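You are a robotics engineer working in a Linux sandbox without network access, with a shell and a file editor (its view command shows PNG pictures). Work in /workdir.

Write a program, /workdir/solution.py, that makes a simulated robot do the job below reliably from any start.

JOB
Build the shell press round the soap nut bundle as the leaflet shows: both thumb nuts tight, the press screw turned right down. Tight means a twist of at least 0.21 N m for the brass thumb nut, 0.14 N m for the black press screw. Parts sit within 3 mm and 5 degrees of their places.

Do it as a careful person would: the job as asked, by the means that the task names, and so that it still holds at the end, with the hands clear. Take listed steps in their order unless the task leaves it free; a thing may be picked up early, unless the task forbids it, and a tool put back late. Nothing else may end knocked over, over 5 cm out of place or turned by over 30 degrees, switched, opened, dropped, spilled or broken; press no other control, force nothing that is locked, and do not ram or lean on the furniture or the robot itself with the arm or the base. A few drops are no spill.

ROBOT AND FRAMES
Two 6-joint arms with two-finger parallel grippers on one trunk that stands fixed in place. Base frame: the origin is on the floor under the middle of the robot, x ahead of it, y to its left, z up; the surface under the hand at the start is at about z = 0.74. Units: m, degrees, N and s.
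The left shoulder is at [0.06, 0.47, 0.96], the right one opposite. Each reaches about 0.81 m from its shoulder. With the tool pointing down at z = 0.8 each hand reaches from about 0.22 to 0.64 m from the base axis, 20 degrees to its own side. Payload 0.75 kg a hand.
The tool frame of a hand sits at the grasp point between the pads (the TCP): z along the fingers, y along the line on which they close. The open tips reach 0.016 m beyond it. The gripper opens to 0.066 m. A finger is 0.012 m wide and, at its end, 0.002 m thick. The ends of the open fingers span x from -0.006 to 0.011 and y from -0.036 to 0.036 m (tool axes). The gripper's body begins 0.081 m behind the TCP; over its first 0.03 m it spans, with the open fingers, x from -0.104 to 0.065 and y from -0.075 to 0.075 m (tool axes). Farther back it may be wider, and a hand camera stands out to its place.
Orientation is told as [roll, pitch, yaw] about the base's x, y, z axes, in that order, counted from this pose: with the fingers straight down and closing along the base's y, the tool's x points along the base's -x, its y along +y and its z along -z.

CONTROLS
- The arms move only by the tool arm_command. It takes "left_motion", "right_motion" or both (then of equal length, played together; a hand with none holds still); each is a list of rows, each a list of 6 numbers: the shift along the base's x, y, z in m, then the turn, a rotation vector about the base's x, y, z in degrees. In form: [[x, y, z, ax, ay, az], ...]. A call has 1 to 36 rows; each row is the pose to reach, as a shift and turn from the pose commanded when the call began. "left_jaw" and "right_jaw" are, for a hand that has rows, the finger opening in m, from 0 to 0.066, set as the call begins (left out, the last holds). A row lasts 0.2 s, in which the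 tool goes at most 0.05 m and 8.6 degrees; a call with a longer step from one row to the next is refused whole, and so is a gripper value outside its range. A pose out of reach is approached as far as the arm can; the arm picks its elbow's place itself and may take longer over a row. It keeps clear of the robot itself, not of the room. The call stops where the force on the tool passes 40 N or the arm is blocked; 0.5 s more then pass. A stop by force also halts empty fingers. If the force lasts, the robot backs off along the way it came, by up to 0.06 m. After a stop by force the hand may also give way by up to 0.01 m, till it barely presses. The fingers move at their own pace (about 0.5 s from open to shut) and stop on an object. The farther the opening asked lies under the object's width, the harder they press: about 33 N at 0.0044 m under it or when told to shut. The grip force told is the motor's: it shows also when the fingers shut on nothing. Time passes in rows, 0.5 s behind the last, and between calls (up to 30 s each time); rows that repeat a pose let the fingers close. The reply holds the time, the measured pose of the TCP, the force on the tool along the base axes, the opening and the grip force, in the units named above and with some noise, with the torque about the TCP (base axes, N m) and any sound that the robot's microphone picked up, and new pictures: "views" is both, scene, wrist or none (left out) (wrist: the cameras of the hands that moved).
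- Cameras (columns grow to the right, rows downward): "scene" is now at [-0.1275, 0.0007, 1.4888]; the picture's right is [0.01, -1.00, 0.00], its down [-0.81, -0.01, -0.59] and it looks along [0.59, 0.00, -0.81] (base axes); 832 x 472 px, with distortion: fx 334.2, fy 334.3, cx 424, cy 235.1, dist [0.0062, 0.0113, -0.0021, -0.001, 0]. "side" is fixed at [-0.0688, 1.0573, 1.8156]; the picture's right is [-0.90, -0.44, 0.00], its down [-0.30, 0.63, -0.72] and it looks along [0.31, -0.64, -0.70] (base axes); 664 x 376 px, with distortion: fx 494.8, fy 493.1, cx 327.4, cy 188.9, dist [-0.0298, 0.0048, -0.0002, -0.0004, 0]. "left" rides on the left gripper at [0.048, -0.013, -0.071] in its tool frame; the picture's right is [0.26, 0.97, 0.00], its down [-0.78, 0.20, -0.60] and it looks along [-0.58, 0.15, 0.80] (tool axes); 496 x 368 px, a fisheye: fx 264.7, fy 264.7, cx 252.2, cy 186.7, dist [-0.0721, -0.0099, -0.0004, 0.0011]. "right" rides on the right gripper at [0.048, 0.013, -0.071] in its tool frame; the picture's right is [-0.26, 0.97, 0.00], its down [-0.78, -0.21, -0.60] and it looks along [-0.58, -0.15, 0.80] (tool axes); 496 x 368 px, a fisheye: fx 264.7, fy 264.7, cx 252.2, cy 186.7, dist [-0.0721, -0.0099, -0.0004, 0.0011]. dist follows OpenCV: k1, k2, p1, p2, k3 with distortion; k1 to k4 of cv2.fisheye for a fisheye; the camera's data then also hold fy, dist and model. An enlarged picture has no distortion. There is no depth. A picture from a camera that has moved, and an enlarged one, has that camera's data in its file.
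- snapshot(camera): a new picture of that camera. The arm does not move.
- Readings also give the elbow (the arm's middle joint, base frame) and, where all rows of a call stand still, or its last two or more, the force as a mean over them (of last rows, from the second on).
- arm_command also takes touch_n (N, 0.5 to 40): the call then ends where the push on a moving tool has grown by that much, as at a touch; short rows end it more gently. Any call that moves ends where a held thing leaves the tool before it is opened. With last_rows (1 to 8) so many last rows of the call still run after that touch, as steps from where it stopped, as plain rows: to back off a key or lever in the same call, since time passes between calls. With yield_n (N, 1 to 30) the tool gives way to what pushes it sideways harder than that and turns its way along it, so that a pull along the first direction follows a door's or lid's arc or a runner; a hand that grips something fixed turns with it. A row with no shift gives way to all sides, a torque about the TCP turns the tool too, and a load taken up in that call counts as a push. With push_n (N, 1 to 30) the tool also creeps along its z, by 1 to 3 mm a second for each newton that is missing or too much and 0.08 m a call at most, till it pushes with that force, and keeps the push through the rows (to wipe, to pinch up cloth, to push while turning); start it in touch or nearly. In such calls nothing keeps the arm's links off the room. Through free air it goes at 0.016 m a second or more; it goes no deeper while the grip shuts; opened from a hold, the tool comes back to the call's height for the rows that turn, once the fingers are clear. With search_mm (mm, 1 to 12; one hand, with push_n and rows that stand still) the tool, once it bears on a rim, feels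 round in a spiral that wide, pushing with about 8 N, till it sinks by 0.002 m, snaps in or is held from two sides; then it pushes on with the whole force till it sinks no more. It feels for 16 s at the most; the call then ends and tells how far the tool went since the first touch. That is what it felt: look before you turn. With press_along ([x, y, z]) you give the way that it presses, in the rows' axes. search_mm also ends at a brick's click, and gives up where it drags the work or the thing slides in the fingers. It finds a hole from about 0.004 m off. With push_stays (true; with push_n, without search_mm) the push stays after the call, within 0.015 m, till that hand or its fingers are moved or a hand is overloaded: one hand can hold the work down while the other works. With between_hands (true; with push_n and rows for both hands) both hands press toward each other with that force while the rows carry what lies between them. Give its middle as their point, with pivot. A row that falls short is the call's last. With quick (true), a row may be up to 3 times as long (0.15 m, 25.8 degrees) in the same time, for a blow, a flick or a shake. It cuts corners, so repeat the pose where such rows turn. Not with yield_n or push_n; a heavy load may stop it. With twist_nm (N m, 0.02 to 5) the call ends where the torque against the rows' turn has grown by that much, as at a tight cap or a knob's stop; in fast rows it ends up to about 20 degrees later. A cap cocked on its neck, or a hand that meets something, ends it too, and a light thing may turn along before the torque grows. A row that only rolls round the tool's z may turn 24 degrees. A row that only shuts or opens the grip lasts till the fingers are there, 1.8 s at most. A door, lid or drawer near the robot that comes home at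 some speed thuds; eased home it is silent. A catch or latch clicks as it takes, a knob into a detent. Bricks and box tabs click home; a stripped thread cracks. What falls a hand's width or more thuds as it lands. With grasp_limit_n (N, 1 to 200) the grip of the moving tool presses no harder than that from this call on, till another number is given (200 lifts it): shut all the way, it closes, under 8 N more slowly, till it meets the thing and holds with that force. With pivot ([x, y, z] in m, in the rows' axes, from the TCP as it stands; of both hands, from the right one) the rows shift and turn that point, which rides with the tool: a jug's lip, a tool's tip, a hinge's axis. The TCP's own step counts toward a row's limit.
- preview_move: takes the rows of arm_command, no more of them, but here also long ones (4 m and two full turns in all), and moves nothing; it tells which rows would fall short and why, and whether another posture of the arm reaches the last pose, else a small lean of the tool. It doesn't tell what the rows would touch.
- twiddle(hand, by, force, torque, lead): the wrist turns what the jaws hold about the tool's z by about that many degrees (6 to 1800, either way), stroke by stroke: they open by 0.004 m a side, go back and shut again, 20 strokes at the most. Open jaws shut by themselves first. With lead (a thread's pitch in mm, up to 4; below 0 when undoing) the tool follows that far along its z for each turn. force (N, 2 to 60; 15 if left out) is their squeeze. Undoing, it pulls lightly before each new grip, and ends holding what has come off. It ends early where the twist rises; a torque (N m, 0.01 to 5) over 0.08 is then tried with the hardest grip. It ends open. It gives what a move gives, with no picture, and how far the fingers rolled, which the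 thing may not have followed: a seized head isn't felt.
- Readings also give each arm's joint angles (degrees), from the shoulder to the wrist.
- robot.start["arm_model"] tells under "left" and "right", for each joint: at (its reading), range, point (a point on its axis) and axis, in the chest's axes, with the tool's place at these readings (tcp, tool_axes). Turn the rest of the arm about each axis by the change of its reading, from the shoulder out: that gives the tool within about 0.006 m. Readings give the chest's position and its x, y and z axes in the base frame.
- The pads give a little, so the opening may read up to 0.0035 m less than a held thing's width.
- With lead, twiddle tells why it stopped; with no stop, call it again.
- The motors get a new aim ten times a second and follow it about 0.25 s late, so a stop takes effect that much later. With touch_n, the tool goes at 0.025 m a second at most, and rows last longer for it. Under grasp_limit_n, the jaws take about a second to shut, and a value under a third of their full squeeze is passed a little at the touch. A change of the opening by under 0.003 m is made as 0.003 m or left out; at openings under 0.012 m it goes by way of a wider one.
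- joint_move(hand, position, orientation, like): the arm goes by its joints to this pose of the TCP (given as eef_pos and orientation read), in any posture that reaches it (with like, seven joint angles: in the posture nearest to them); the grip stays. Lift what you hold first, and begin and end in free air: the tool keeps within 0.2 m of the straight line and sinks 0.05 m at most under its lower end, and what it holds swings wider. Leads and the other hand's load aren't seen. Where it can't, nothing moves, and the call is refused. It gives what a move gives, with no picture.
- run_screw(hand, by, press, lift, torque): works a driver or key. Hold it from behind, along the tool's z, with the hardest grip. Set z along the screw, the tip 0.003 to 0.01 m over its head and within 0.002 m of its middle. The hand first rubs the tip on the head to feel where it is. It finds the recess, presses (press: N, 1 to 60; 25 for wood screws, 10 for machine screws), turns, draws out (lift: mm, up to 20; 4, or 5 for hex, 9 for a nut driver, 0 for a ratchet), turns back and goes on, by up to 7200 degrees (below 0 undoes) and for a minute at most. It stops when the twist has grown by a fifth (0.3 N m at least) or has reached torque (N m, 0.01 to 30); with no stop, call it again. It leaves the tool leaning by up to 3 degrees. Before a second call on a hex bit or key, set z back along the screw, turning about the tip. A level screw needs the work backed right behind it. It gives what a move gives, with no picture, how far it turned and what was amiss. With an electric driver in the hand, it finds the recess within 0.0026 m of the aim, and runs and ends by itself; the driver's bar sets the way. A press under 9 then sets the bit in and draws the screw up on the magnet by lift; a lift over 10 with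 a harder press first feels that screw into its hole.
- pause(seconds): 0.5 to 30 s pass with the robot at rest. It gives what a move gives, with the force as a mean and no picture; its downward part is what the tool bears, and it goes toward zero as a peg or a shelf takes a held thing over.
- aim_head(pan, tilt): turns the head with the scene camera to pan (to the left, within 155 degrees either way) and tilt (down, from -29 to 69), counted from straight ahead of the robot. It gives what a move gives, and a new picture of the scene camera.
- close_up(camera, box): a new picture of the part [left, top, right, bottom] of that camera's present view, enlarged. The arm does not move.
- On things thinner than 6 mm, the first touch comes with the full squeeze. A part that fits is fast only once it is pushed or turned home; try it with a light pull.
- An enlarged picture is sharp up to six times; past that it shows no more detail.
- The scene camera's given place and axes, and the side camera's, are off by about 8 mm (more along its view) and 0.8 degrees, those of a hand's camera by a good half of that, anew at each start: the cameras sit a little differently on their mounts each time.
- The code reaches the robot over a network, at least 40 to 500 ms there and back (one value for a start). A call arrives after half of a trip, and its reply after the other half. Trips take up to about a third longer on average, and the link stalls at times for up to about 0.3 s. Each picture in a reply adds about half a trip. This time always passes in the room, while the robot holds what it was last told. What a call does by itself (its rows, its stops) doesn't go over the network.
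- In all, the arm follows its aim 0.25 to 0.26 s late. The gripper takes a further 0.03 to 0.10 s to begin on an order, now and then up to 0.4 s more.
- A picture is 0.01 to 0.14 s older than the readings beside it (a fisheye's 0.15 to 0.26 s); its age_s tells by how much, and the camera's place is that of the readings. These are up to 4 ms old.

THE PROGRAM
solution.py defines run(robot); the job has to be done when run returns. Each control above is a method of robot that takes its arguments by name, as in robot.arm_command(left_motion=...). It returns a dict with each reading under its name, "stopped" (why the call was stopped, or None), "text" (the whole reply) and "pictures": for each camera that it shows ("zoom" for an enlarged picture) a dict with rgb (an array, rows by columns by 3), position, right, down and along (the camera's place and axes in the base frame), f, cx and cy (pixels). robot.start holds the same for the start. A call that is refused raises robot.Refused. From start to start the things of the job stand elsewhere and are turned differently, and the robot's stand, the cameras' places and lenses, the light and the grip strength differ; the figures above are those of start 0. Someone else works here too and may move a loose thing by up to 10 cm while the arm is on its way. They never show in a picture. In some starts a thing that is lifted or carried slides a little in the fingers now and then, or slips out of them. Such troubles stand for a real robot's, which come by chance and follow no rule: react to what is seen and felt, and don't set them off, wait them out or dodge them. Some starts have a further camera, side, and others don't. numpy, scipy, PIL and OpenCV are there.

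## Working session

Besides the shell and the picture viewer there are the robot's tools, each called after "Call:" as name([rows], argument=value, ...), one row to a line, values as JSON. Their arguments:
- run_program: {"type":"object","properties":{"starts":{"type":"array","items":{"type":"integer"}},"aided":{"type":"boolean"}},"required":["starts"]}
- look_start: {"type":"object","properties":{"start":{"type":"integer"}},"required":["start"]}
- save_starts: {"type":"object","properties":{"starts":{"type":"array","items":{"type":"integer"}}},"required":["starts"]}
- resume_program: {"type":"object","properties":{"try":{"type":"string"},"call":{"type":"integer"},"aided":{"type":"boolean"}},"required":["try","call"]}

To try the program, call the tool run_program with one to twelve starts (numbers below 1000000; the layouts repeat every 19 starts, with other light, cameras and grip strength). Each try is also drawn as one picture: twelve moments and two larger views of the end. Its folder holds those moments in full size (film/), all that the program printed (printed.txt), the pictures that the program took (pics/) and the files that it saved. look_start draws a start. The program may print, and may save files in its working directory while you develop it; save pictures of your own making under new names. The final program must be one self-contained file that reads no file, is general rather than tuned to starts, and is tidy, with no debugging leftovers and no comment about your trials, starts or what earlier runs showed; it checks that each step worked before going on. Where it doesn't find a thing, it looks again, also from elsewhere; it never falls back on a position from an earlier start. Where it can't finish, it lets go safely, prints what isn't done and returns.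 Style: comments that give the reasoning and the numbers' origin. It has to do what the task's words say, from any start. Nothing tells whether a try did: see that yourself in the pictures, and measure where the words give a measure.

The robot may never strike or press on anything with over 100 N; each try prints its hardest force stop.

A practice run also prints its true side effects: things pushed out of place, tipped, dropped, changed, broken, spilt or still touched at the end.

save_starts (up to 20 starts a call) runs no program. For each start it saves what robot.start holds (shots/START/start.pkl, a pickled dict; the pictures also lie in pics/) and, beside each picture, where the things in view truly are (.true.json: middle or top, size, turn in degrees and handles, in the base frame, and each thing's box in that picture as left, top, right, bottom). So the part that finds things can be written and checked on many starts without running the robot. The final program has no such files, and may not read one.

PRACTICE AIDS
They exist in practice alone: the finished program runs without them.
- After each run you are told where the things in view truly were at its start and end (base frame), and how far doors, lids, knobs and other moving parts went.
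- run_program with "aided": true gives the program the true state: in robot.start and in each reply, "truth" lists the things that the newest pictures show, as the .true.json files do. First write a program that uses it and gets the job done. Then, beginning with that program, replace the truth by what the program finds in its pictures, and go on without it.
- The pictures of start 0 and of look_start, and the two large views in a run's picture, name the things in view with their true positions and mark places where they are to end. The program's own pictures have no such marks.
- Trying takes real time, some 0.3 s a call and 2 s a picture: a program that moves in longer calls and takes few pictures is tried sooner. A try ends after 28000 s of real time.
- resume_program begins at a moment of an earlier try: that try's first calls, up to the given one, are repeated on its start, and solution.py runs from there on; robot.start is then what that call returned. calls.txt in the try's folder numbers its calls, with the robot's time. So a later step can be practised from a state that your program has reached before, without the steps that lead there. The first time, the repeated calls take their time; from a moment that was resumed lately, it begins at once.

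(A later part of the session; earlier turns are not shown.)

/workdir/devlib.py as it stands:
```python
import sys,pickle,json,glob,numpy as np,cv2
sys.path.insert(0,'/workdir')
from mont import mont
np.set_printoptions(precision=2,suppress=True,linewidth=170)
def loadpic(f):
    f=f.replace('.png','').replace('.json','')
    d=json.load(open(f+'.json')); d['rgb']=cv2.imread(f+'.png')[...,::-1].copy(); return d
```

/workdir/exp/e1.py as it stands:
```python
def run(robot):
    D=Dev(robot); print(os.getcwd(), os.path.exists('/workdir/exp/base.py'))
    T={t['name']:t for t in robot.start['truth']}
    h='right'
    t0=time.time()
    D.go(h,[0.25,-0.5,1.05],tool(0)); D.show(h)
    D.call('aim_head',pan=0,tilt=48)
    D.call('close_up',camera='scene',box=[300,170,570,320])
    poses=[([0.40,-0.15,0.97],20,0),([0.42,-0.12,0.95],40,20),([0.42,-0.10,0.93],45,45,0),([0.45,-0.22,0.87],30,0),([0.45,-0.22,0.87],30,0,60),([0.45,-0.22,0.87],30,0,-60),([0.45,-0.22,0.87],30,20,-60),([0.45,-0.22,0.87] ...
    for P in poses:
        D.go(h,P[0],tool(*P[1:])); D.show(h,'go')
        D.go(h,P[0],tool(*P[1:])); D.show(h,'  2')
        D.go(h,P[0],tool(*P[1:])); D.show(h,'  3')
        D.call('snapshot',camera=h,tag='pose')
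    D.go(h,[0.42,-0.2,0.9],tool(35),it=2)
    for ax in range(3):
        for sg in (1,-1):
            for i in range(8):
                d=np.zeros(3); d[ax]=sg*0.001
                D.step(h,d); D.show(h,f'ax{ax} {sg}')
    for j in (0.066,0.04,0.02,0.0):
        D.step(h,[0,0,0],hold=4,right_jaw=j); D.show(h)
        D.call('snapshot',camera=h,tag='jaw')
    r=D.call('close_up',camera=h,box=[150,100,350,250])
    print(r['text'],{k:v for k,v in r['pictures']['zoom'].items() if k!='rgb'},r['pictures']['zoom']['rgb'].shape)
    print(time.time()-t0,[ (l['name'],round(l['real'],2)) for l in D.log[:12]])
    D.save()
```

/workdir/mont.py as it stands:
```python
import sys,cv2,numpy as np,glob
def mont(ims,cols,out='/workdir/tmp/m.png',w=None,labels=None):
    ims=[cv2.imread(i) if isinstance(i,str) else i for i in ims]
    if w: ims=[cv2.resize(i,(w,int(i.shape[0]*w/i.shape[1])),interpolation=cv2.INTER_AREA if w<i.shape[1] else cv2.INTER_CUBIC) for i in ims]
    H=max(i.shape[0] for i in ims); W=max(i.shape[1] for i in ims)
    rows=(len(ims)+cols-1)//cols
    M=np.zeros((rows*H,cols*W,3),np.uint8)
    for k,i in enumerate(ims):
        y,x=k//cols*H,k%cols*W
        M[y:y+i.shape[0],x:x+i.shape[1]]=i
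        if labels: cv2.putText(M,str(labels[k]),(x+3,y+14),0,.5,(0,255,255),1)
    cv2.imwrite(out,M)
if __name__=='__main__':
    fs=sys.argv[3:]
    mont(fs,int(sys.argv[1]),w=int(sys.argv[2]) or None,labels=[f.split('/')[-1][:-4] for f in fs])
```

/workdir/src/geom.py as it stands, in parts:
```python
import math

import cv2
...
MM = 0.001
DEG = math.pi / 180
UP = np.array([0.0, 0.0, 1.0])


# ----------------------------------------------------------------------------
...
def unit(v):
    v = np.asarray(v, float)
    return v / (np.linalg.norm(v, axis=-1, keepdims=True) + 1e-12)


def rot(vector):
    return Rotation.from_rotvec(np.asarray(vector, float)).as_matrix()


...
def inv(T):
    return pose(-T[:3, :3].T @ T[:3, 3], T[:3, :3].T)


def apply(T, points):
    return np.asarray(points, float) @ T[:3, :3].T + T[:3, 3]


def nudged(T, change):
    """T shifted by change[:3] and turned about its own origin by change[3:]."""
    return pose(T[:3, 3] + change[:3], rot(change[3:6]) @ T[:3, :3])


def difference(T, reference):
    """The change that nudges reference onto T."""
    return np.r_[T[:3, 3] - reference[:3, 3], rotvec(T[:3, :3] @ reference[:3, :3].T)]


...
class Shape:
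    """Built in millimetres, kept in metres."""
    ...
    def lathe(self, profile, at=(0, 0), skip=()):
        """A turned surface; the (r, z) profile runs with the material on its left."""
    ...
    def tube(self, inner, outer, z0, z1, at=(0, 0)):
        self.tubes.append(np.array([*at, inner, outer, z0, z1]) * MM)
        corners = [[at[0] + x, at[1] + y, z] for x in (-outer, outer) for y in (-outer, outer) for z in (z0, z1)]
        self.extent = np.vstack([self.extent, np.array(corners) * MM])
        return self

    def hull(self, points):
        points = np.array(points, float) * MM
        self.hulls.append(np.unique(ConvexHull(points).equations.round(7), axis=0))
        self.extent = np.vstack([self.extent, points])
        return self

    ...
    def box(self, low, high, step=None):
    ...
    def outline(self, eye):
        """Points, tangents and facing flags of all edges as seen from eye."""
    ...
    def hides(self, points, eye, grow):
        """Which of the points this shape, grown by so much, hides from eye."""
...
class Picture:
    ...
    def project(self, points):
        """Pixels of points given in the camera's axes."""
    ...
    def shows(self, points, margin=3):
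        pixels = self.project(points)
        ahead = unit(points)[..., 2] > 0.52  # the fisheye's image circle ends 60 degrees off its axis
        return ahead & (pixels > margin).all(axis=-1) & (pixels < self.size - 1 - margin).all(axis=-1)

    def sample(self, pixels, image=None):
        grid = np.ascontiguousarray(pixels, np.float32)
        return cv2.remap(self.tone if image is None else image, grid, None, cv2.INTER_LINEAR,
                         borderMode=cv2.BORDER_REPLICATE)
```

View /workdir/tmp/m.png

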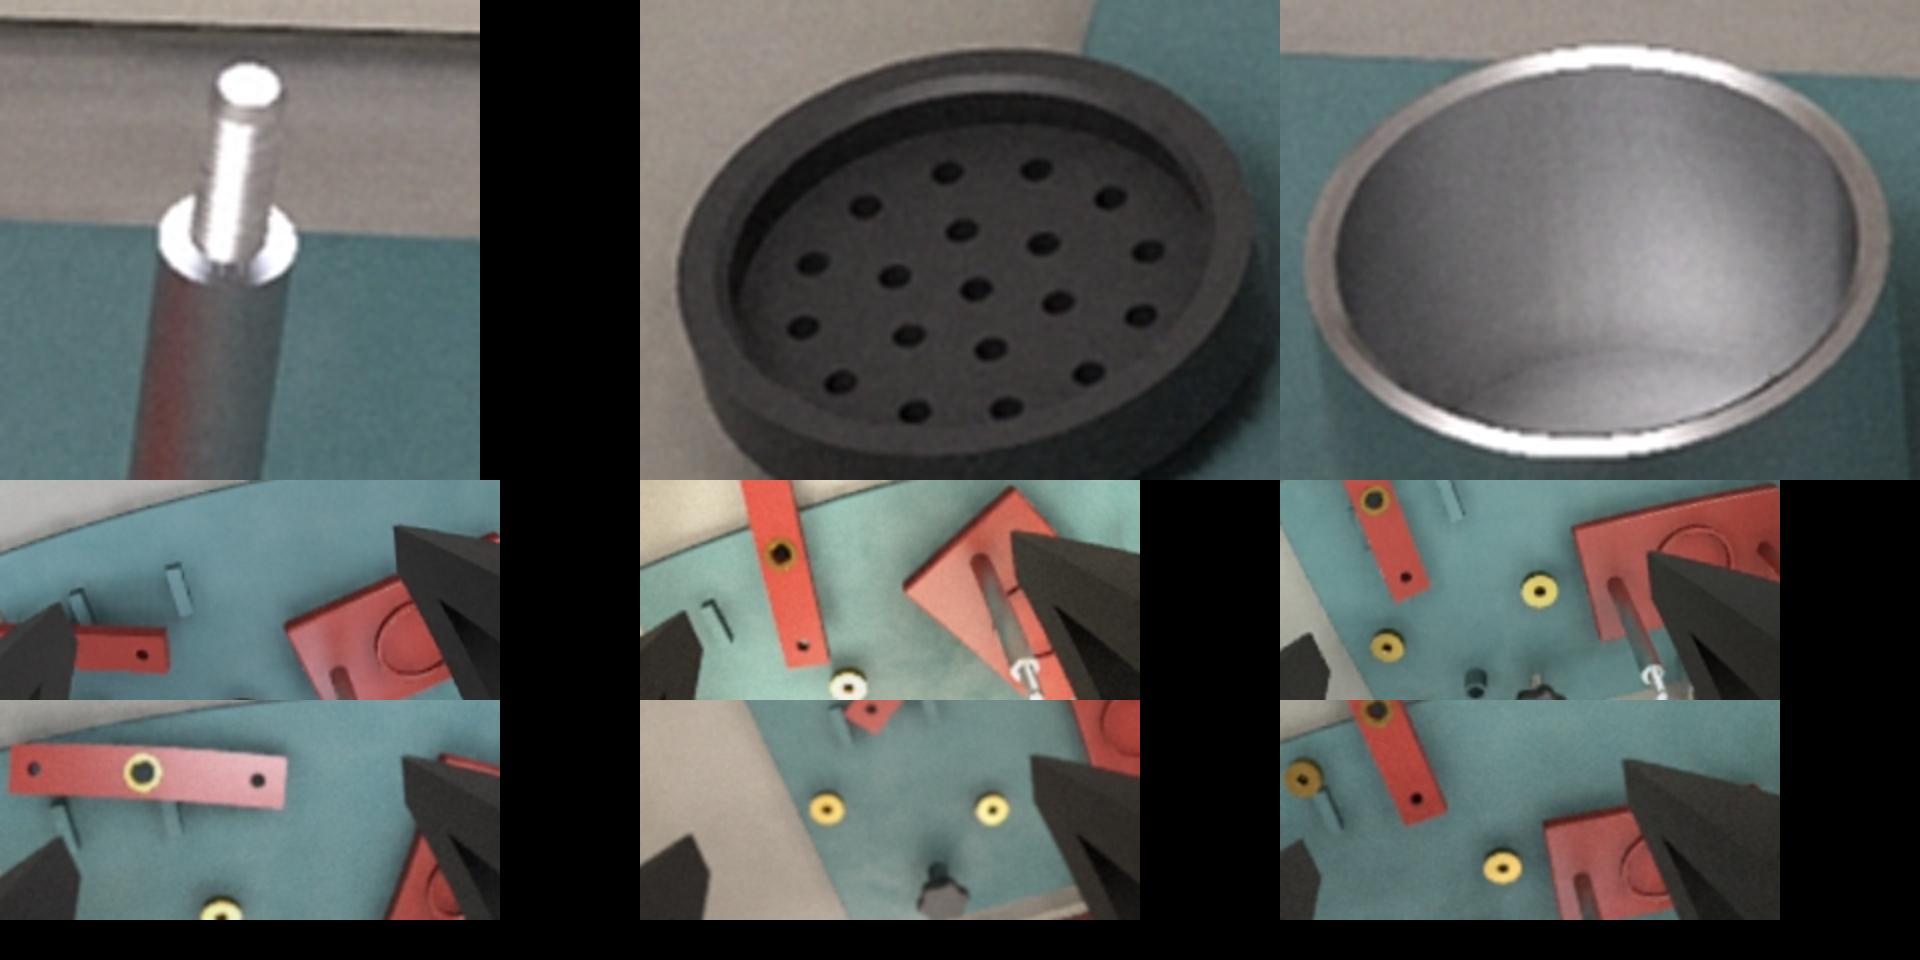

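```bash
cd /workdir; cat >> src/geom.py <<'EOF'

    @functools.cached_property
    def edge_distance(self):
        """For each of 12 edge directions, every pixel's distance to such an edge; and the grain."""
        smooth = cv2.GaussianBlur(self.tone, (0, 0), 0.7)
        gx, gy = (cv2.Sobel(smooth, cv2.CV_32F, *order) / 8 for order in ((1, 0), (0, 1)))
        xx, yy, xy = (gx * gx).sum(axis=2), (gy * gy).sum(axis=2), (gx * gy).sum(axis=2)
        direction = 0.5 * np.arctan2(2 * xy, xx - yy)
        strength = np.sqrt(0.5 * (xx + yy + np.hypot(xx - yy, 2 * xy)))
        grain = max(float(np.percentile(strength[strength > 0.02], 35)), 0.25)
        dx, dy = ((30 * strength * f(direction)).astype(np.int16) for f in (np.cos, np.sin))
        edges = cv2.Canny(dx, dy, 30 * 2.5 * grain, 30 * 4.5 * grain, L2gradient=True) > 0
        layers = []
        for k in range(DIRECTIONS):
            alike = np.abs(np.cos(direction - k * math.pi / DIRECTIONS)) > math.cos(16 * DEG)
            layers.append(cv2.distanceTransform((~(edges & alike)).astype(np.uint8), cv2.DIST_L2, 5))
        return np.array(layers), grain

    def edge_credit(self, tolerance):
        """Near 1 on an edge of the right direction, less what clutter would earn there by chance."""
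        credit = np.exp(-0.5 * np.minimum(self.edge_distance[0] / tolerance, 6) ** 2)
        window = (int(10 * tolerance + 20),) * 2
        return np.array([layer - 0.7 * cv2.blur(layer, window) for layer in credit], np.float32)

    def look_up(self, credit, pixels, layer):
        x = np.clip(pixels[..., 0] + 0.5, 0, self.size[0] - 1).astype(np.int32)
        y = np.clip(pixels[..., 1] + 0.5, 0, self.size[1] - 1).astype(np.int32)
        return credit[layer, y, x]

    def edges_across(self, pixels, normals, reach, keep=5):
        """The strongest edges on a short line across each predicted edge: offsets and weights."""
        steps = np.arange(-reach - 2, reach + 2.1, 0.5)
        line = pixels[:, None] + steps[:, None] * normals[:, None]
        tangents = (normals @ [[0, 1], [-1, 0]])[:, None]
        lanes = [self.sample(line + k * tangents) for k in (-2, -1, 0, 1, 2)]
        across = np.linalg.norm(gaussian_filter1d(sum(lanes) / 5, 1.2, axis=1, order=1), axis=2) * 2
        along = np.linalg.norm(lanes[3] + lanes[4] - lanes[0] - lanes[1], axis=2) / 6
        low, mid, high = across[:, :-2], across[:, 1:-1], across[:, 2:]
        offsets = steps[1:-1] + 0.25 * (low - high) / np.minimum(low + high - 2 * mid, -1e-6)
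        contrast = np.maximum(mid - 1.2 * self.edge_distance[1], 0)
        weights = contrast / (contrast + 1.5) * np.exp(-6 * (along[:, 1:-1] / (mid + 1e-6)) ** 2)
        weights *= (mid > low) & (mid >= high) & (np.abs(steps[1:-1]) <= reach)
        best = np.argsort(-weights, axis=1)[:, :keep]
        return np.take_along_axis(offsets, best, 1), np.take_along_axis(weights, best, 1)
EOF
python3 - <<'EOF'
s=open('/workdir/src/geom.py').read()
s=s.replace("import math\n","import functools\nimport math\n",1).replace("UP = np.array([0.0, 0.0, 1.0])\n","UP = np.array([0.0, 0.0, 1.0])\nDIRECTIONS = 12  # edge directions told apart\n")
open('/workdir/src/geom.py','w').write(s)
EOF
cat > src/fit.py <<'EOF'


# ----------------------------------------------------------------------------
# Fitting shapes to pictures
# ----------------------------------------------------------------------------

class Body:
    """Something with a pose, counted from the body that carries it, if any."""

    def __init__(self, name, shape=None, place=None, parent=None):
        self.name, self.shape, self.parent = name, shape, parent
        self.local = np.eye(4) if place is None else place

    @property
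    def pose(self):
        return self.local if self.parent is None else self.parent.pose @ self.local

    @pose.setter
    def pose(self, T):
        self.local = T if self.parent is None else inv(self.parent.pose) @ T

    @property
    def position(self):
        return self.pose[:3, 3]

    @property
    def axis(self):
        return self.pose[:3, 2]

    def hang_on(self, parent):
        T = self.pose
        self.parent = parent
        self.pose = T

    def rides_on(self, other):
        return self is other or (self.parent is not None and self.parent.rides_on(other))


def freedom(shift=0.0, turn=0.0, axes=np.eye(3), about=None):
    """Columns of one-sigma changes of a pose: shift in mm and turn in degrees along the axes.

    about is the offset from the body's origin of the point that it would turn about.
    """
    shifts = axes * np.broadcast_to(shift, 3) * MM
    turns = axes * np.broadcast_to(turn, 3) * DEG
    lever = np.zeros((3, 3)) if about is None else np.cross(about, turns.T).T
    columns = np.block([[shifts, lever], [np.zeros((3, 3)), turns]])
    return columns[:, np.abs(columns).sum(axis=0) > 0]


class Traces:
    """The visible edge samples of one body in one picture, and how they move with the unknowns."""

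    def __init__(self, picture, camera, body, scenery, free, spacing):
        self.picture, self.body = picture, body
        T, C = body.pose, camera.pose
        eye = C[:3, 3]
        points, tangents, facing = body.shape.outline(apply(inv(T), eye))
        index = np.flatnonzero(facing)
        world = apply(T, points[index])
        shown = picture.shows(apply(inv(C), world))
        index, world = index[shown], world[shown]
        for other in scenery:
            if len(index) and other.shape is not None and may_hide(other, world, eye):
                back = inv(other.pose)
                grow = -0.25 * MM if other is body else 0.7 * MM
                seen = ~other.shape.hides(apply(back, world), apply(back, eye), grow)
                index, world = index[seen], world[seen]
        inside = apply(inv(C), world)
        pixels = picture.project(inside)
        slopes = np.stack([(picture.project(inside + d * 1e-5) - pixels) / 1e-5 for d in C[:3, :3]], axis=2)
        along = np.einsum('nij,nj->ni', slopes, tangents[index] @ T[:3, :3].T)
        # Thin the samples out to about one in so many pixels of edge.
        keep = np.diff(np.floor(np.cumsum(np.minimum(np.linalg.norm(along, axis=1) * Shape.STEP * MM / spacing, 1))),
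                       prepend=0) > 0
        self.index, self.world, self.pixels, slopes = index[keep], world[keep], pixels[keep], slopes[keep]
        self.normals = unit(along[keep] @ [[0, 1], [-1, 0]])
        self.scale = picture.focal[0] / np.linalg.norm(inside[keep], axis=1)  # pixels a metre
        self.layer = np.round(np.arctan2(*self.normals.T[::-1]) * DIRECTIONS / math.pi).astype(int) % DIRECTIONS
        blocks = [np.zeros((len(slopes), 2, 0))]
        for mover, basis in free.items():
            sign = int(body.rides_on(mover)) - int(camera.rides_on(mover))
            turning = np.cross((self.world - mover.position)[:, None], slopes)
            blocks.append(sign * np.concatenate([slopes, turning], axis=2) @ basis)
        self.motion = np.concatenate(blocks, axis=2)
        self.across = np.einsum('ni,nik->nk', self.normals, self.motion)


def may_hide(body, points, eye):
    corners = apply(body.pose, body.shape.extent)
    if not len(corners):
        return False
    middle = corners.mean(axis=0)
    aside = np.linalg.norm(np.cross(unit(points - eye), middle - eye), axis=1)
    return aside.min() < np.linalg.norm(corners - middle, axis=1).max() + 2 * MM


class Fit:
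    """Moves the free bodies so that the targets' edges lie on edges in the pictures.

    views are (picture, camera) pairs, and free tells how far each body may be off (see freedom).
    The unknowns count in those sigmas, so their prior is a unit Gaussian.
    """

    def __init__(self, views, targets, free, scenery):
        self.views, self.targets, self.free, self.scenery = views, targets, free, scenery
        self.count = sum(basis.shape[1] for basis in free.values())
        self.state = np.zeros(self.count)
        self.covariance = np.eye(self.count)
        self.random = np.random.default_rng(0)
        self.start = {body: body.local for body in free}
        self.start_world = {body: body.pose for body in free}

    def set(self, state):
        self.state, first = state, 0
        for body, basis in self.free.items():
            change = basis @ state[first:first + basis.shape[1]]
            first += basis.shape[1]
            T = self.start_world[body]
            body.local = self.start[body] @ inv(T) @ nudged(T, change)

    def undo(self):
        self.set(np.zeros(self.count))

    def traces(self, spacing):
        found = [Traces(picture, camera, body, self.scenery, self.free, spacing)
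                 for picture, camera in self.views for body in self.targets]
        return [t for t in found if len(t.index) > 2]

    def search(self, samples=2500):
        """Finds the right basin by trying many poses against blurred edges, the best ones ever finer."""
        for rounds in ((1.0, 0.4), (0.15,)):
            traces = self.traces(8)
            if not traces:
                break
            sway = np.median(np.concatenate([np.linalg.norm(t.motion, axis=(1, 2)) for t in traces]))
            pool = self.state[None]
            for width in rounds:
                tolerance = max(1.3, 0.17 * sway * width)
                credits = {picture: picture.edge_credit(tolerance) for picture in {t.picture for t in traces}}
                for shrink in (1.0, 0.4):
                    noise = self.random.standard_normal((samples, self.count)) * width * shrink
                    pool = np.vstack([pool, pool[np.arange(samples) % len(pool)] + noise])
                    score = -0.5 * (pool ** 2).sum(axis=1)
                    change = (pool - self.state).astype(np.float32)
                    for t in traces:
                        moved = (change @ t.motion.reshape(-1, self.count).T.astype(np.float32))
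                        pixels = t.pixels.astype(np.float32) + moved.reshape(len(pool), -1, 2)
                        score += t.picture.look_up(credits[t.picture], pixels, t.layer).sum(axis=1)
                    pool = pool[np.argsort(-score)[:25]]
            self.set(pool[0])
        self.covariance = np.eye(self.count) * 0.2 ** 2
        return self

    def refine(self, rounds=3):
        """Least squares on the edges found across the predicted ones, from many starts at first."""
        for number in range(rounds):
            traces = self.traces(4)
            if not traces:
                break
            offsets, weights = [], []
            for t in traces:
                sway = np.sqrt(np.einsum('nk,kl,nl->n', t.across, self.covariance, t.across))
                found = t.picture.edges_across(t.pixels, t.normals, int(np.clip(2.5 * sway.max() + 3, 4, 24)))
                offsets.append(found[0])
                weights.append(found[1])
            offsets, weights = np.vstack(offsets), np.vstack(weights)
            J = np.vstack([t.across for t in traces])
            # An edge is good to half a pixel, and the shapes to about 0.15 mm.
            floor = np.hypot(0.5, 0.15 * MM * np.concatenate([t.scale for t in traces]))
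            sway = np.sqrt(np.einsum('nk,kl,nl->n', J, self.covariance, J))
            starts = self.random.multivariate_normal(np.zeros(self.count), self.covariance, 1 if number else 24)
            starts[0] = 0
            for blur in (0.5, 0.35, 0.25, 0.17, 0.1, 0.05, 0, 0, 0):
                width = np.hypot(floor, blur * sway)
                misses = offsets - (starts @ J.T)[..., None]
                shares = weights * np.exp(-0.5 * np.minimum((misses / width[:, None]) ** 2, 60))
                total = shares.sum(axis=2) + 0.08
                # Neighbouring samples err alike, so about six of them count as one.
                pull = (shares * misses).sum(axis=2) / total / (6 * width ** 2)
                stiffness = (1 - 0.08 / total) / (6 * width ** 2)
                information = (J.T * stiffness[:, None]) @ J + np.eye(self.count)
                gradient = pull @ J - self.state - starts
                starts = starts + np.linalg.solve(information, gradient[..., None])[..., 0]
            best = np.argmax(np.log(total).sum(axis=1) / 6 - 0.5 * ((self.state + starts) ** 2).sum(axis=1))
            self.set(self.state + starts[best])
            self.posterior = np.linalg.inv(information[best])
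            self.covariance = 4 * self.posterior
        return self

    def support(self, body=None):
        """The share of the visible edge samples that lie on an edge, and how many there are."""
        hits = [np.zeros(0)]
        for t in self.traces(4):
            if body is None or t.body is body:
                offsets, weights = t.picture.edges_across(t.pixels, t.normals, 5)
                near = np.abs(offsets) < np.hypot(0.9, 0.3 * MM * t.scale)[:, None]
                hits.append(np.minimum((weights * near).max(axis=1) / 0.4, 1))
        hits = np.concatenate(hits)
        return (float(hits.mean()) if len(hits) else 0.0), len(hits)
EOF
cat > exp/shapes0.py <<'EOF'
P0=dict(f_l=88,f_w=52,f_h=14,f_ri=30.5,f_ro=33.5,f_rh=19,f_px=66,f_pr=7,f_ph=130,f_sr=4,f_top=150,
 c_ro=29.5,c_ri=26.5,c_h=44,
 s_ro=29.5,s_rc=26.5,s_ri=25,s_zc=14.5,s_zf=9,s_zs=5,s_rs=25.5,s_h=16,
 b_ro=24,b_ri=22,b_h=48,
 u_r0=15,u_r1=20,u_z1=9,u_z2=18,u_r3=16,u_z3=26,u_r4=8,u_h=30,
 r_r=21,r_h=7,r_sr=8.5,r_top=30,
 g_l=82,g_w=15,g_h=14,g_px=66,g_hr=4.5,g_bo=10,g_bi=6.5,g_bh=14.5,
 n_r=14,n_h=14,n_z=4,n_rb=8,n_ri=4,
 k_r=23,k_lobe=2.5,k_h=50,k_z=40,k_sr=6,
 d_l=300,d_w=145,d_h=8)
def shapes(p):
    class N: pass
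    q=N(); q.__dict__.update(p); S={}
    s=Shape().box((-q.f_l,-q.f_w,0),(q.f_l,q.f_w,q.f_h))
    s.lathe([(q.f_ro+5,q.f_h),(q.f_ro,q.f_h),(q.f_ro,q.f_rh),(q.f_ri,q.f_rh),(q.f_ri,q.f_h),(0,q.f_h)]).tube(q.f_ri,q.f_ro,q.f_h,q.f_rh)
    for x in (-q.f_px,q.f_px):
        s.lathe([(q.f_pr+5,q.f_h),(q.f_pr,q.f_h),(q.f_pr,q.f_ph),(q.f_sr,q.f_ph),(q.f_sr,q.f_top),(0,q.f_top)],at=(x,0),skip=(3,)).tube(0,q.f_pr,q.f_h,q.f_ph,(x,0)).tube(0,q.f_sr,q.f_ph,q.f_top,(x,0))
    S['frame']=s
    S['cup']=Shape().lathe([(0,0),(q.c_ro,0),(q.c_ro,q.c_h),(q.c_ri,q.c_h),(q.c_ri,3)]).tube(q.c_ri,q.c_ro,0,q.c_h).tube(0,q.c_ro,0,3)
    S['sieve']=Shape().lathe([(0,0),(q.s_rs,0),(q.s_rs,q.s_zs),(q.s_ro,q.s_zs),(q.s_ro,q.s_h),(q.s_rc,q.s_h),(q.s_ri,q.s_zc),(q.s_ri,q.s_zf),(0,q.s_zf)],skip=(2,)).tube(q.s_rc,q.s_ro,q.s_zs,q.s_h).tube(q.s_ri,q.s_ro,q.s_zs,q.s_zc).tube(0,q.s_rs,0,q.s_zf)
    S['sieve'].edges[:,12]=1
    S['basket']=Shape().lathe([(q.b_ri,5),(q.b_ri,0),(q.b_ro,0),(q.b_ro,q.b_h),(q.b_ri,q.b_h),(q.b_ri,5)]).tube(q.b_ri,q.b_ro,0,q.b_h)
    pr=[(0,0),(q.u_r0,0),(q.u_r1,q.u_z1),(q.u_r1,q.u_z2),(q.u_r3,q.u_z3),(q.u_r4,q.u_h),(0,q.u_h)]
    S['bundle']=Shape().lathe(pr).hull([[r*math.cos(a),r*math.sin(a),z] for r,z in pr for a in np.arange(12)*math.pi/6])
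    S['ram']=Shape().lathe([(0,0),(q.r_r,0),(q.r_r,q.r_h),(q.r_sr,q.r_h),(q.r_sr,q.r_top),(0,q.r_top)]).tube(0,q.r_r,0,q.r_h).tube(0,q.r_sr,0,q.r_top)
    s=Shape().box((-q.g_l,-q.g_w,0),(q.g_l,q.g_w,q.g_h))
    for x in (-q.g_px,q.g_px): s.lathe([(q.g_hr+3,q.g_h),(q.g_hr,q.g_h),(q.g_hr,0)],at=(x,0))
    s.lathe([(q.g_bo,q.g_h),(q.g_bo,q.g_bh),(q.g_bi,q.g_bh),(q.g_bi,0)])
    S['bridge']=s
    S['nut']=Shape().lathe([(0,0),(q.n_rb,0),(q.n_rb,q.n_z),(q.n_r,q.n_z),(q.n_r,q.n_h),(q.n_ri,q.n_h),(q.n_ri,0)],skip=(2,)).tube(0,q.n_r,q.n_z,q.n_h).tube(0,q.n_rb,0,q.n_z)
    s=Shape().lathe([(0,0),(q.k_sr,0),(q.k_sr,q.k_z)]).tube(0,q.k_sr,0,q.k_z).tube(0,q.k_r-2*q.k_lobe,q.k_z,q.k_h)
    S['screw']=s
    S['board']=Shape().box((-q.d_l,-q.d_w,0),(q.d_l,q.d_w,q.d_h),step=4)
    return S
EOF
cat >> devlib.py <<'EOF'
def src(*names):
    g={}
    for n in names: exec(compile(open('/workdir/'+n).read(),n,'exec'),g)
    return {k:v for k,v in g.items() if not k.startswith('__')}
SHORT={'red press frame':'frame','drip cup':'cup','black sieve plate':'sieve','press basket':'basket','brown soap nut bundle':'bundle','wooden ram':'ram','red press bridge':'bridge','brass thumb nut':'nut','black press screw':'screw','teal parts board':'board'}
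def draw(pic,traces,k=1,crop=None):
    im=np.ascontiguousarray(pic.rgb[...,::-1])
    im=cv2.resize(im,None,fx=k,fy=k,interpolation=cv2.INTER_CUBIC)
    for t in traces:
        if t.picture is not pic: continue
        o,w=pic.edges_across(t.pixels,t.normals,5)
        near=np.abs(o)<np.hypot(0.9,0.3e-3*t.scale)[:,None]
        ok=(w*near).max(1)>0.2
        for p,g in zip(t.pixels,ok):
            cv2.circle(im,(int(((p[0]+.5)*k-.5)*16),int(((p[1]+.5)*k-.5)*16)),14,(0,255,0) if g else (255,0,255),-1,cv2.LINE_AA,4)
    if crop: im=im[crop[1]*k:crop[3]*k,crop[0]*k:crop[2]*k]
    return im
EOF
cat > tmp/t1.py <<'EOF'
import sys; sys.path.insert(0,'/workdir')
from devlib import *
globals().update(src('src/geom.py','src/fit.py','exp/shapes0.py'))
import time
S=shapes(P0)
tr=json.load(open('/workdir/shots/0/pics/000_scene.true.json'))['things']
B=[]
for t in tr:
    n=SHORT.get(t['name'])
    if not n: continue
    c=np.array(t['centre']); c[2]-=t['size'][2]/2
    B.append(Body(n,S[n],pose(c,rot([0,0,t['yaw']*DEG]))))
pics=[Picture(loadpic(f'/workdir/runs/002_start0/pics/{n}_zoom')) for n in ('009','010','011')]
cam=Body('cam',place=pics[0].told)
views=[(p,cam) for p in pics]
flat=[b for b in B if b.name not in('bridge','bundle')]
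t0=time.time()
F=Fit(views,flat,{cam:freedom(8,.8)},B).search().refine()
print(time.time()-t0,F.state,F.support())
free={b:freedom((.5,.5,.1),(0,0,.5)) for b in flat}; free[cam]=freedom(3,.3)
F=Fit(views,flat,free,B).refine()
print(difference(cam.pose,pics[0].told)/np.repeat([MM,DEG],3))
for b in B:
    if b not in flat:
        G=Fit(views,[b],{b:freedom(4,15,about=b.axis*.01)},B).search().refine(); print(b.name,b.position*1000,b.axis,G.support())
F=Fit(views,B,{},B)
mont([draw(p,F.traces(4),2,c) for p,c in zip(pics,([120,40,700,420],[150,20,730,430],[180,20,660,430]))],2)
EOF
python3 tmp/t1.py
```

```text
1.6037437915802002 [ 0.47  1.05 -0.31 -0.33  0.32  0.15] (0.6928151447131637, 3122)
[ 4.73  5.77  0.95 -0.18  0.43  0.24]
bundle [525.88 283.41 745.41] [-0.01 -0.12  0.99] (0.5961893369878033, 65)
bridge [ 441.  -285.4  751.5] [-0.   -0.16  0.99] (0.7488977998067475, 453)
```

View /workdir/tmp/m.png

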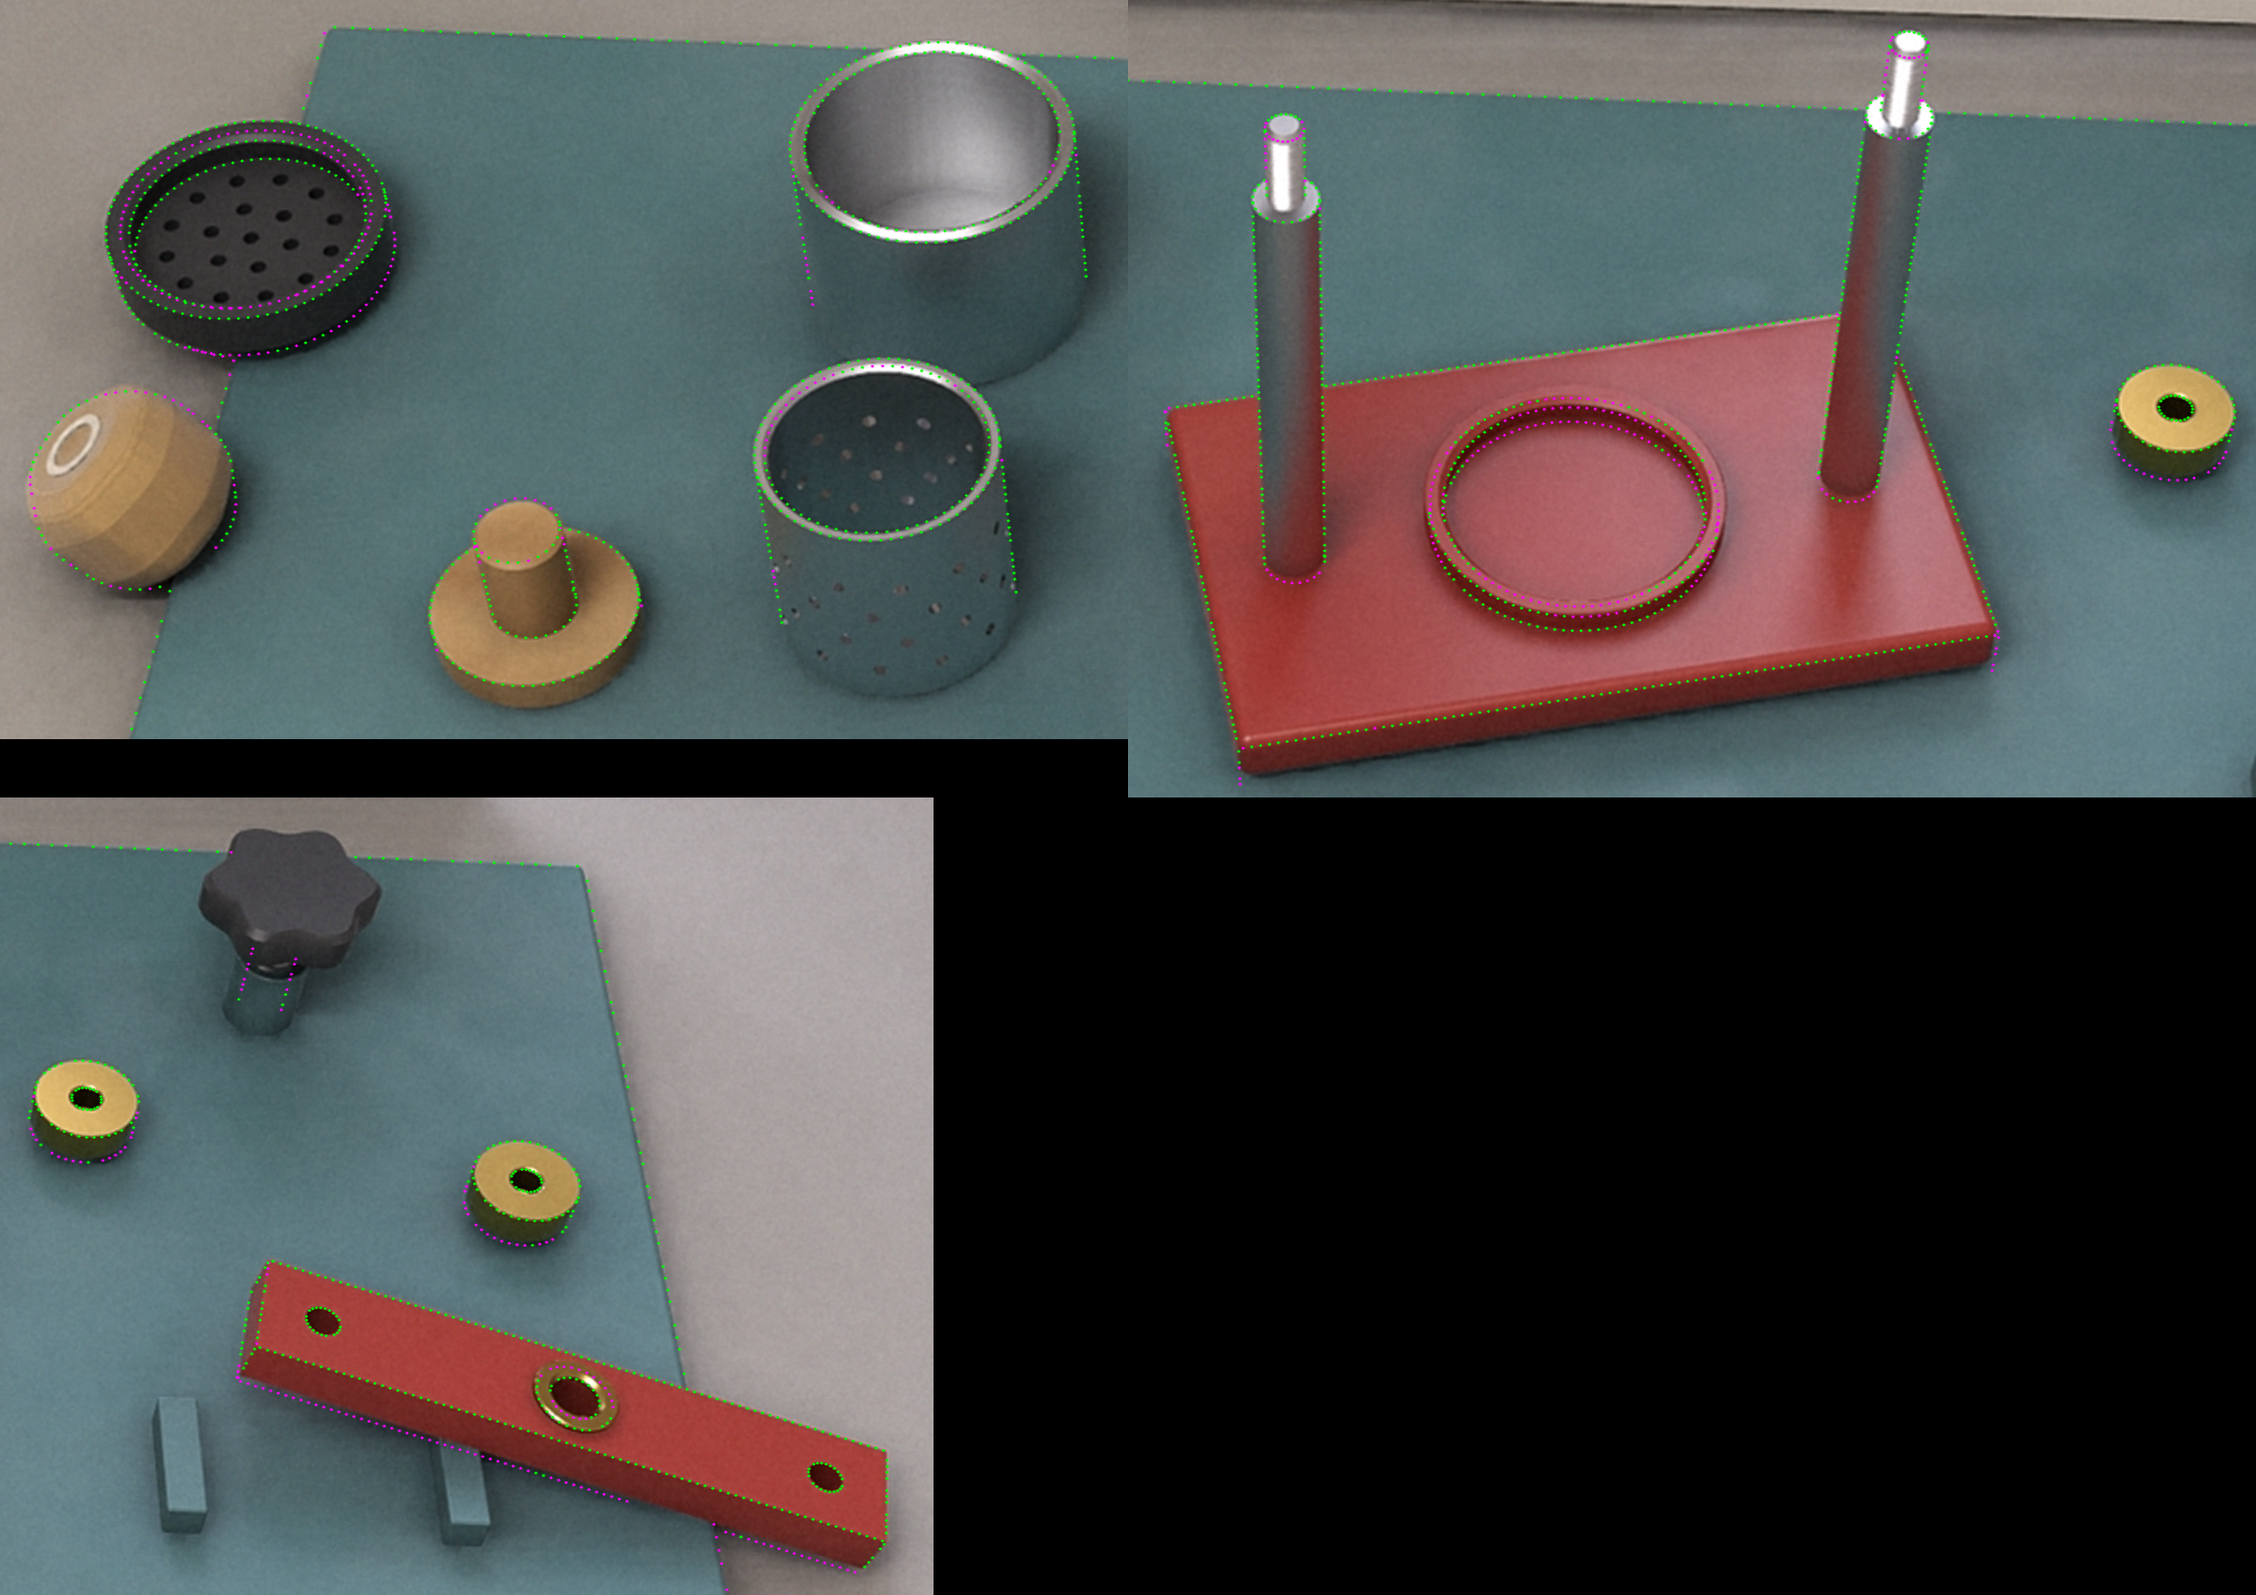

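```bash
cd /workdir; cat > tmp/t2.py <<'EOF'
import sys; sys.path.insert(0,'/workdir')
from devlib import *
globals().update(src('src/geom.py','src/fit.py','exp/shapes0.py'))
import time
P0.update(f_h=12,f_rh=17,g_h=12,g_bh=13.5,n_z=5)
S=shapes(P0)
tr=json.load(open('/workdir/shots/0/pics/000_scene.true.json'))['things']
B=[]
for t in tr:
    n=SHORT.get(t['name'])
    if not n: continue
    c=np.array(t['centre']); c[2]-=t['size'][2]/2
    B.append(Body(n,S[n],pose(c,rot([0,0,t['yaw']*DEG]))))
pics=[Picture(loadpic(f'/workdir/runs/002_start0/pics/{n}_zoom')) for n in ('009','010','011')]
cam=Body('cam',place=pics[0].told)
views=[(p,cam) for p in pics]
flat=[b for b in B if b.name not in('bridge','bundle')]
F=Fit(views,flat,{cam:freedom(8,.8)},B).search().refine()
free={b:freedom((.5,.5,.1),(0,0,.5)) for b in flat}; free[cam]=freedom(3,.3)
F=Fit(views,flat,free,B).refine()
for b in B:
    if b not in flat:
        G=Fit(views,[b],{b:freedom(4,15,about=b.axis*.01)},B).search().refine()
L=pickle.load(open('/workdir/runs/003_start0/log.pkl','rb'))
R0=np.diag([-1.,1,-1])
ims=[]
for l in L['log']:
    r=l['reply']
    if 'right_eef_pos' in r: last=r
    if l['name']!='snapshot': continue
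    p=Picture(r['pictures']['right'])
    Tr=pose(last['right_eef_pos'],Rotation.from_euler('xyz',last['right_orientation'],degrees=True).as_matrix()@R0)
    hand=Body('hand',place=Tr); c=Body('c',place=inv(Tr)@p.told,parent=hand)
    t0=time.time()
    F=Fit([(p,c)],[b for b in B if b.name not in('bundle','screw')],{hand:freedom(6,3)},B).search().refine()
    d=difference(hand.pose,Tr)/np.repeat([MM,DEG],3)
    print(l['n'],last['right_joint angles'],'world',d,'tool',Tr[:3,:3].T@d[:3],Tr[:3,:3].T@d[3:],np.round(F.support(),2),round(time.time()-t0,1))
    ims.append(draw(p,F.traces(4)))
print(c.local[:3,3]*1000,c.local[:3,:3].round(4).tolist())
mont(ims[:6],3)
EOF
python3 tmp/t2.py
```

```text
7 [43.2, 22.9, 0.0, 75.4, -0.1, 81.7, 23.3] world [-0.9  -1.41  2.61  0.52 -0.89 -2.41] tool [ 1.32 -1.02 -2.62] [-0.18 -1.01  2.41] [  0.59 850.  ] 0.3
11 [45.0, 17.6, 0.0, 90.0, -2.0, 52.3, 5.8] world [-0.26 -1.26  3.11  1.11 -0.63 -2.36] tool [-0.13 -0.79 -3.27] [ 0.4  -1.2   2.37] [  0.62 758.  ] 0.3
15 [46.2, 13.0, 0.0, 110.9, -5.6, 11.0, 6.5] world [-1.16 -3.55  1.69  2.23 -0.18 -1.51] tool [ 1.14 -1.71 -3.55] [ 0.05 -1.69  2.1 ] [  0.69 629.  ] 0.3
19 [32.7, 27.9, 0.0, 87.3, 0.2, 64.9, 2.4] world [ 1.73 -2.11  1.    0.43 -1.23 -2.5 ] tool [-0.43 -2.69 -1.01] [ 0.25 -1.28  2.5 ] [  0.53 848.  ] 0.3
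23 [32.4, 28.0, 0.0, 87.4, 0.0, 64.9, -57.5] world [ 3.69  1.3  -0.55  0.69 -1.94 -2.44] tool [-1.31 -3.68  0.53] [ 1.93 -0.7   2.44] [  0.59 732.  ] 0.3
27 [32.8, 28.3, 0.0, 87.6, 0.0, 64.6, 62.6] world [-3.05  0.86  0.22 -1.1  -0.61 -2.59] tool [ 3.07 -0.78 -0.21] [ 0.64 -1.06  2.6 ] [  0.64 496.  ] 0.2
31 [33.0, 17.7, 0.0, 107.0, -1.7, 35.4, 64.0] world [-4.7  -1.9  -0.19  1.05 -0.97 -2.3 ] tool [ 3.02 -3.78 -1.53] [-0.98 -1.02  2.31] [  0.76 558.  ] 0.2
35 [33.1, 17.6, 0.0, 106.9, -2.2, 35.2, 4.9] world [-0.08 -1.05  1.04  0.62 -1.42 -2.6 ] tool [ 0.19 -0.87 -1.18] [ 1.07 -1.54  2.38] [  0.47 788.  ] 0.3
87 [36.9, 23.9, 0.0, 88.4, 0.3, 68.1, 1.6] world [ 2.01 -2.02  3.01  0.72 -0.69 -2.27] tool [-0.46 -2.8  -3.03] [-0.21 -0.99  2.26] [  0.56 870.  ] 0.4
89 [36.9, 23.8, 0.0, 88.4, 0.2, 68.4, 1.6] world [ 2.58 -2.4   3.58  0.97 -0.5  -2.27] tool [-0.7  -3.44 -3.6 ] [-0.53 -0.97  2.26] [  0.5 869. ] 0.3
91 [36.9, 23.8, 0.0, 88.4, 0.2, 68.4, 1.6] world [ 1.71  0.02 -0.65  0.   -1.61 -2.76] tool [-1.42 -0.96  0.63] [ 0.89 -1.32  2.77] [  0.41 873.  ] 0.3
93 [36.8, 23.8, 0.0, 88.5, 0.3, 68.3, 1.6] world [ 0.99 -0.83  2.73  0.33 -1.13 -2.28] tool [-0.31 -1.23 -2.74] [ 0.35 -1.12  2.28] [  0.43 868.  ] 0.4
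[ 47.6   12.65 -70.44] [[-0.2551, -0.7757, -0.5772], [0.9669, -0.2046, -0.1525], [0.0002, -0.597, 0.8022]]
```

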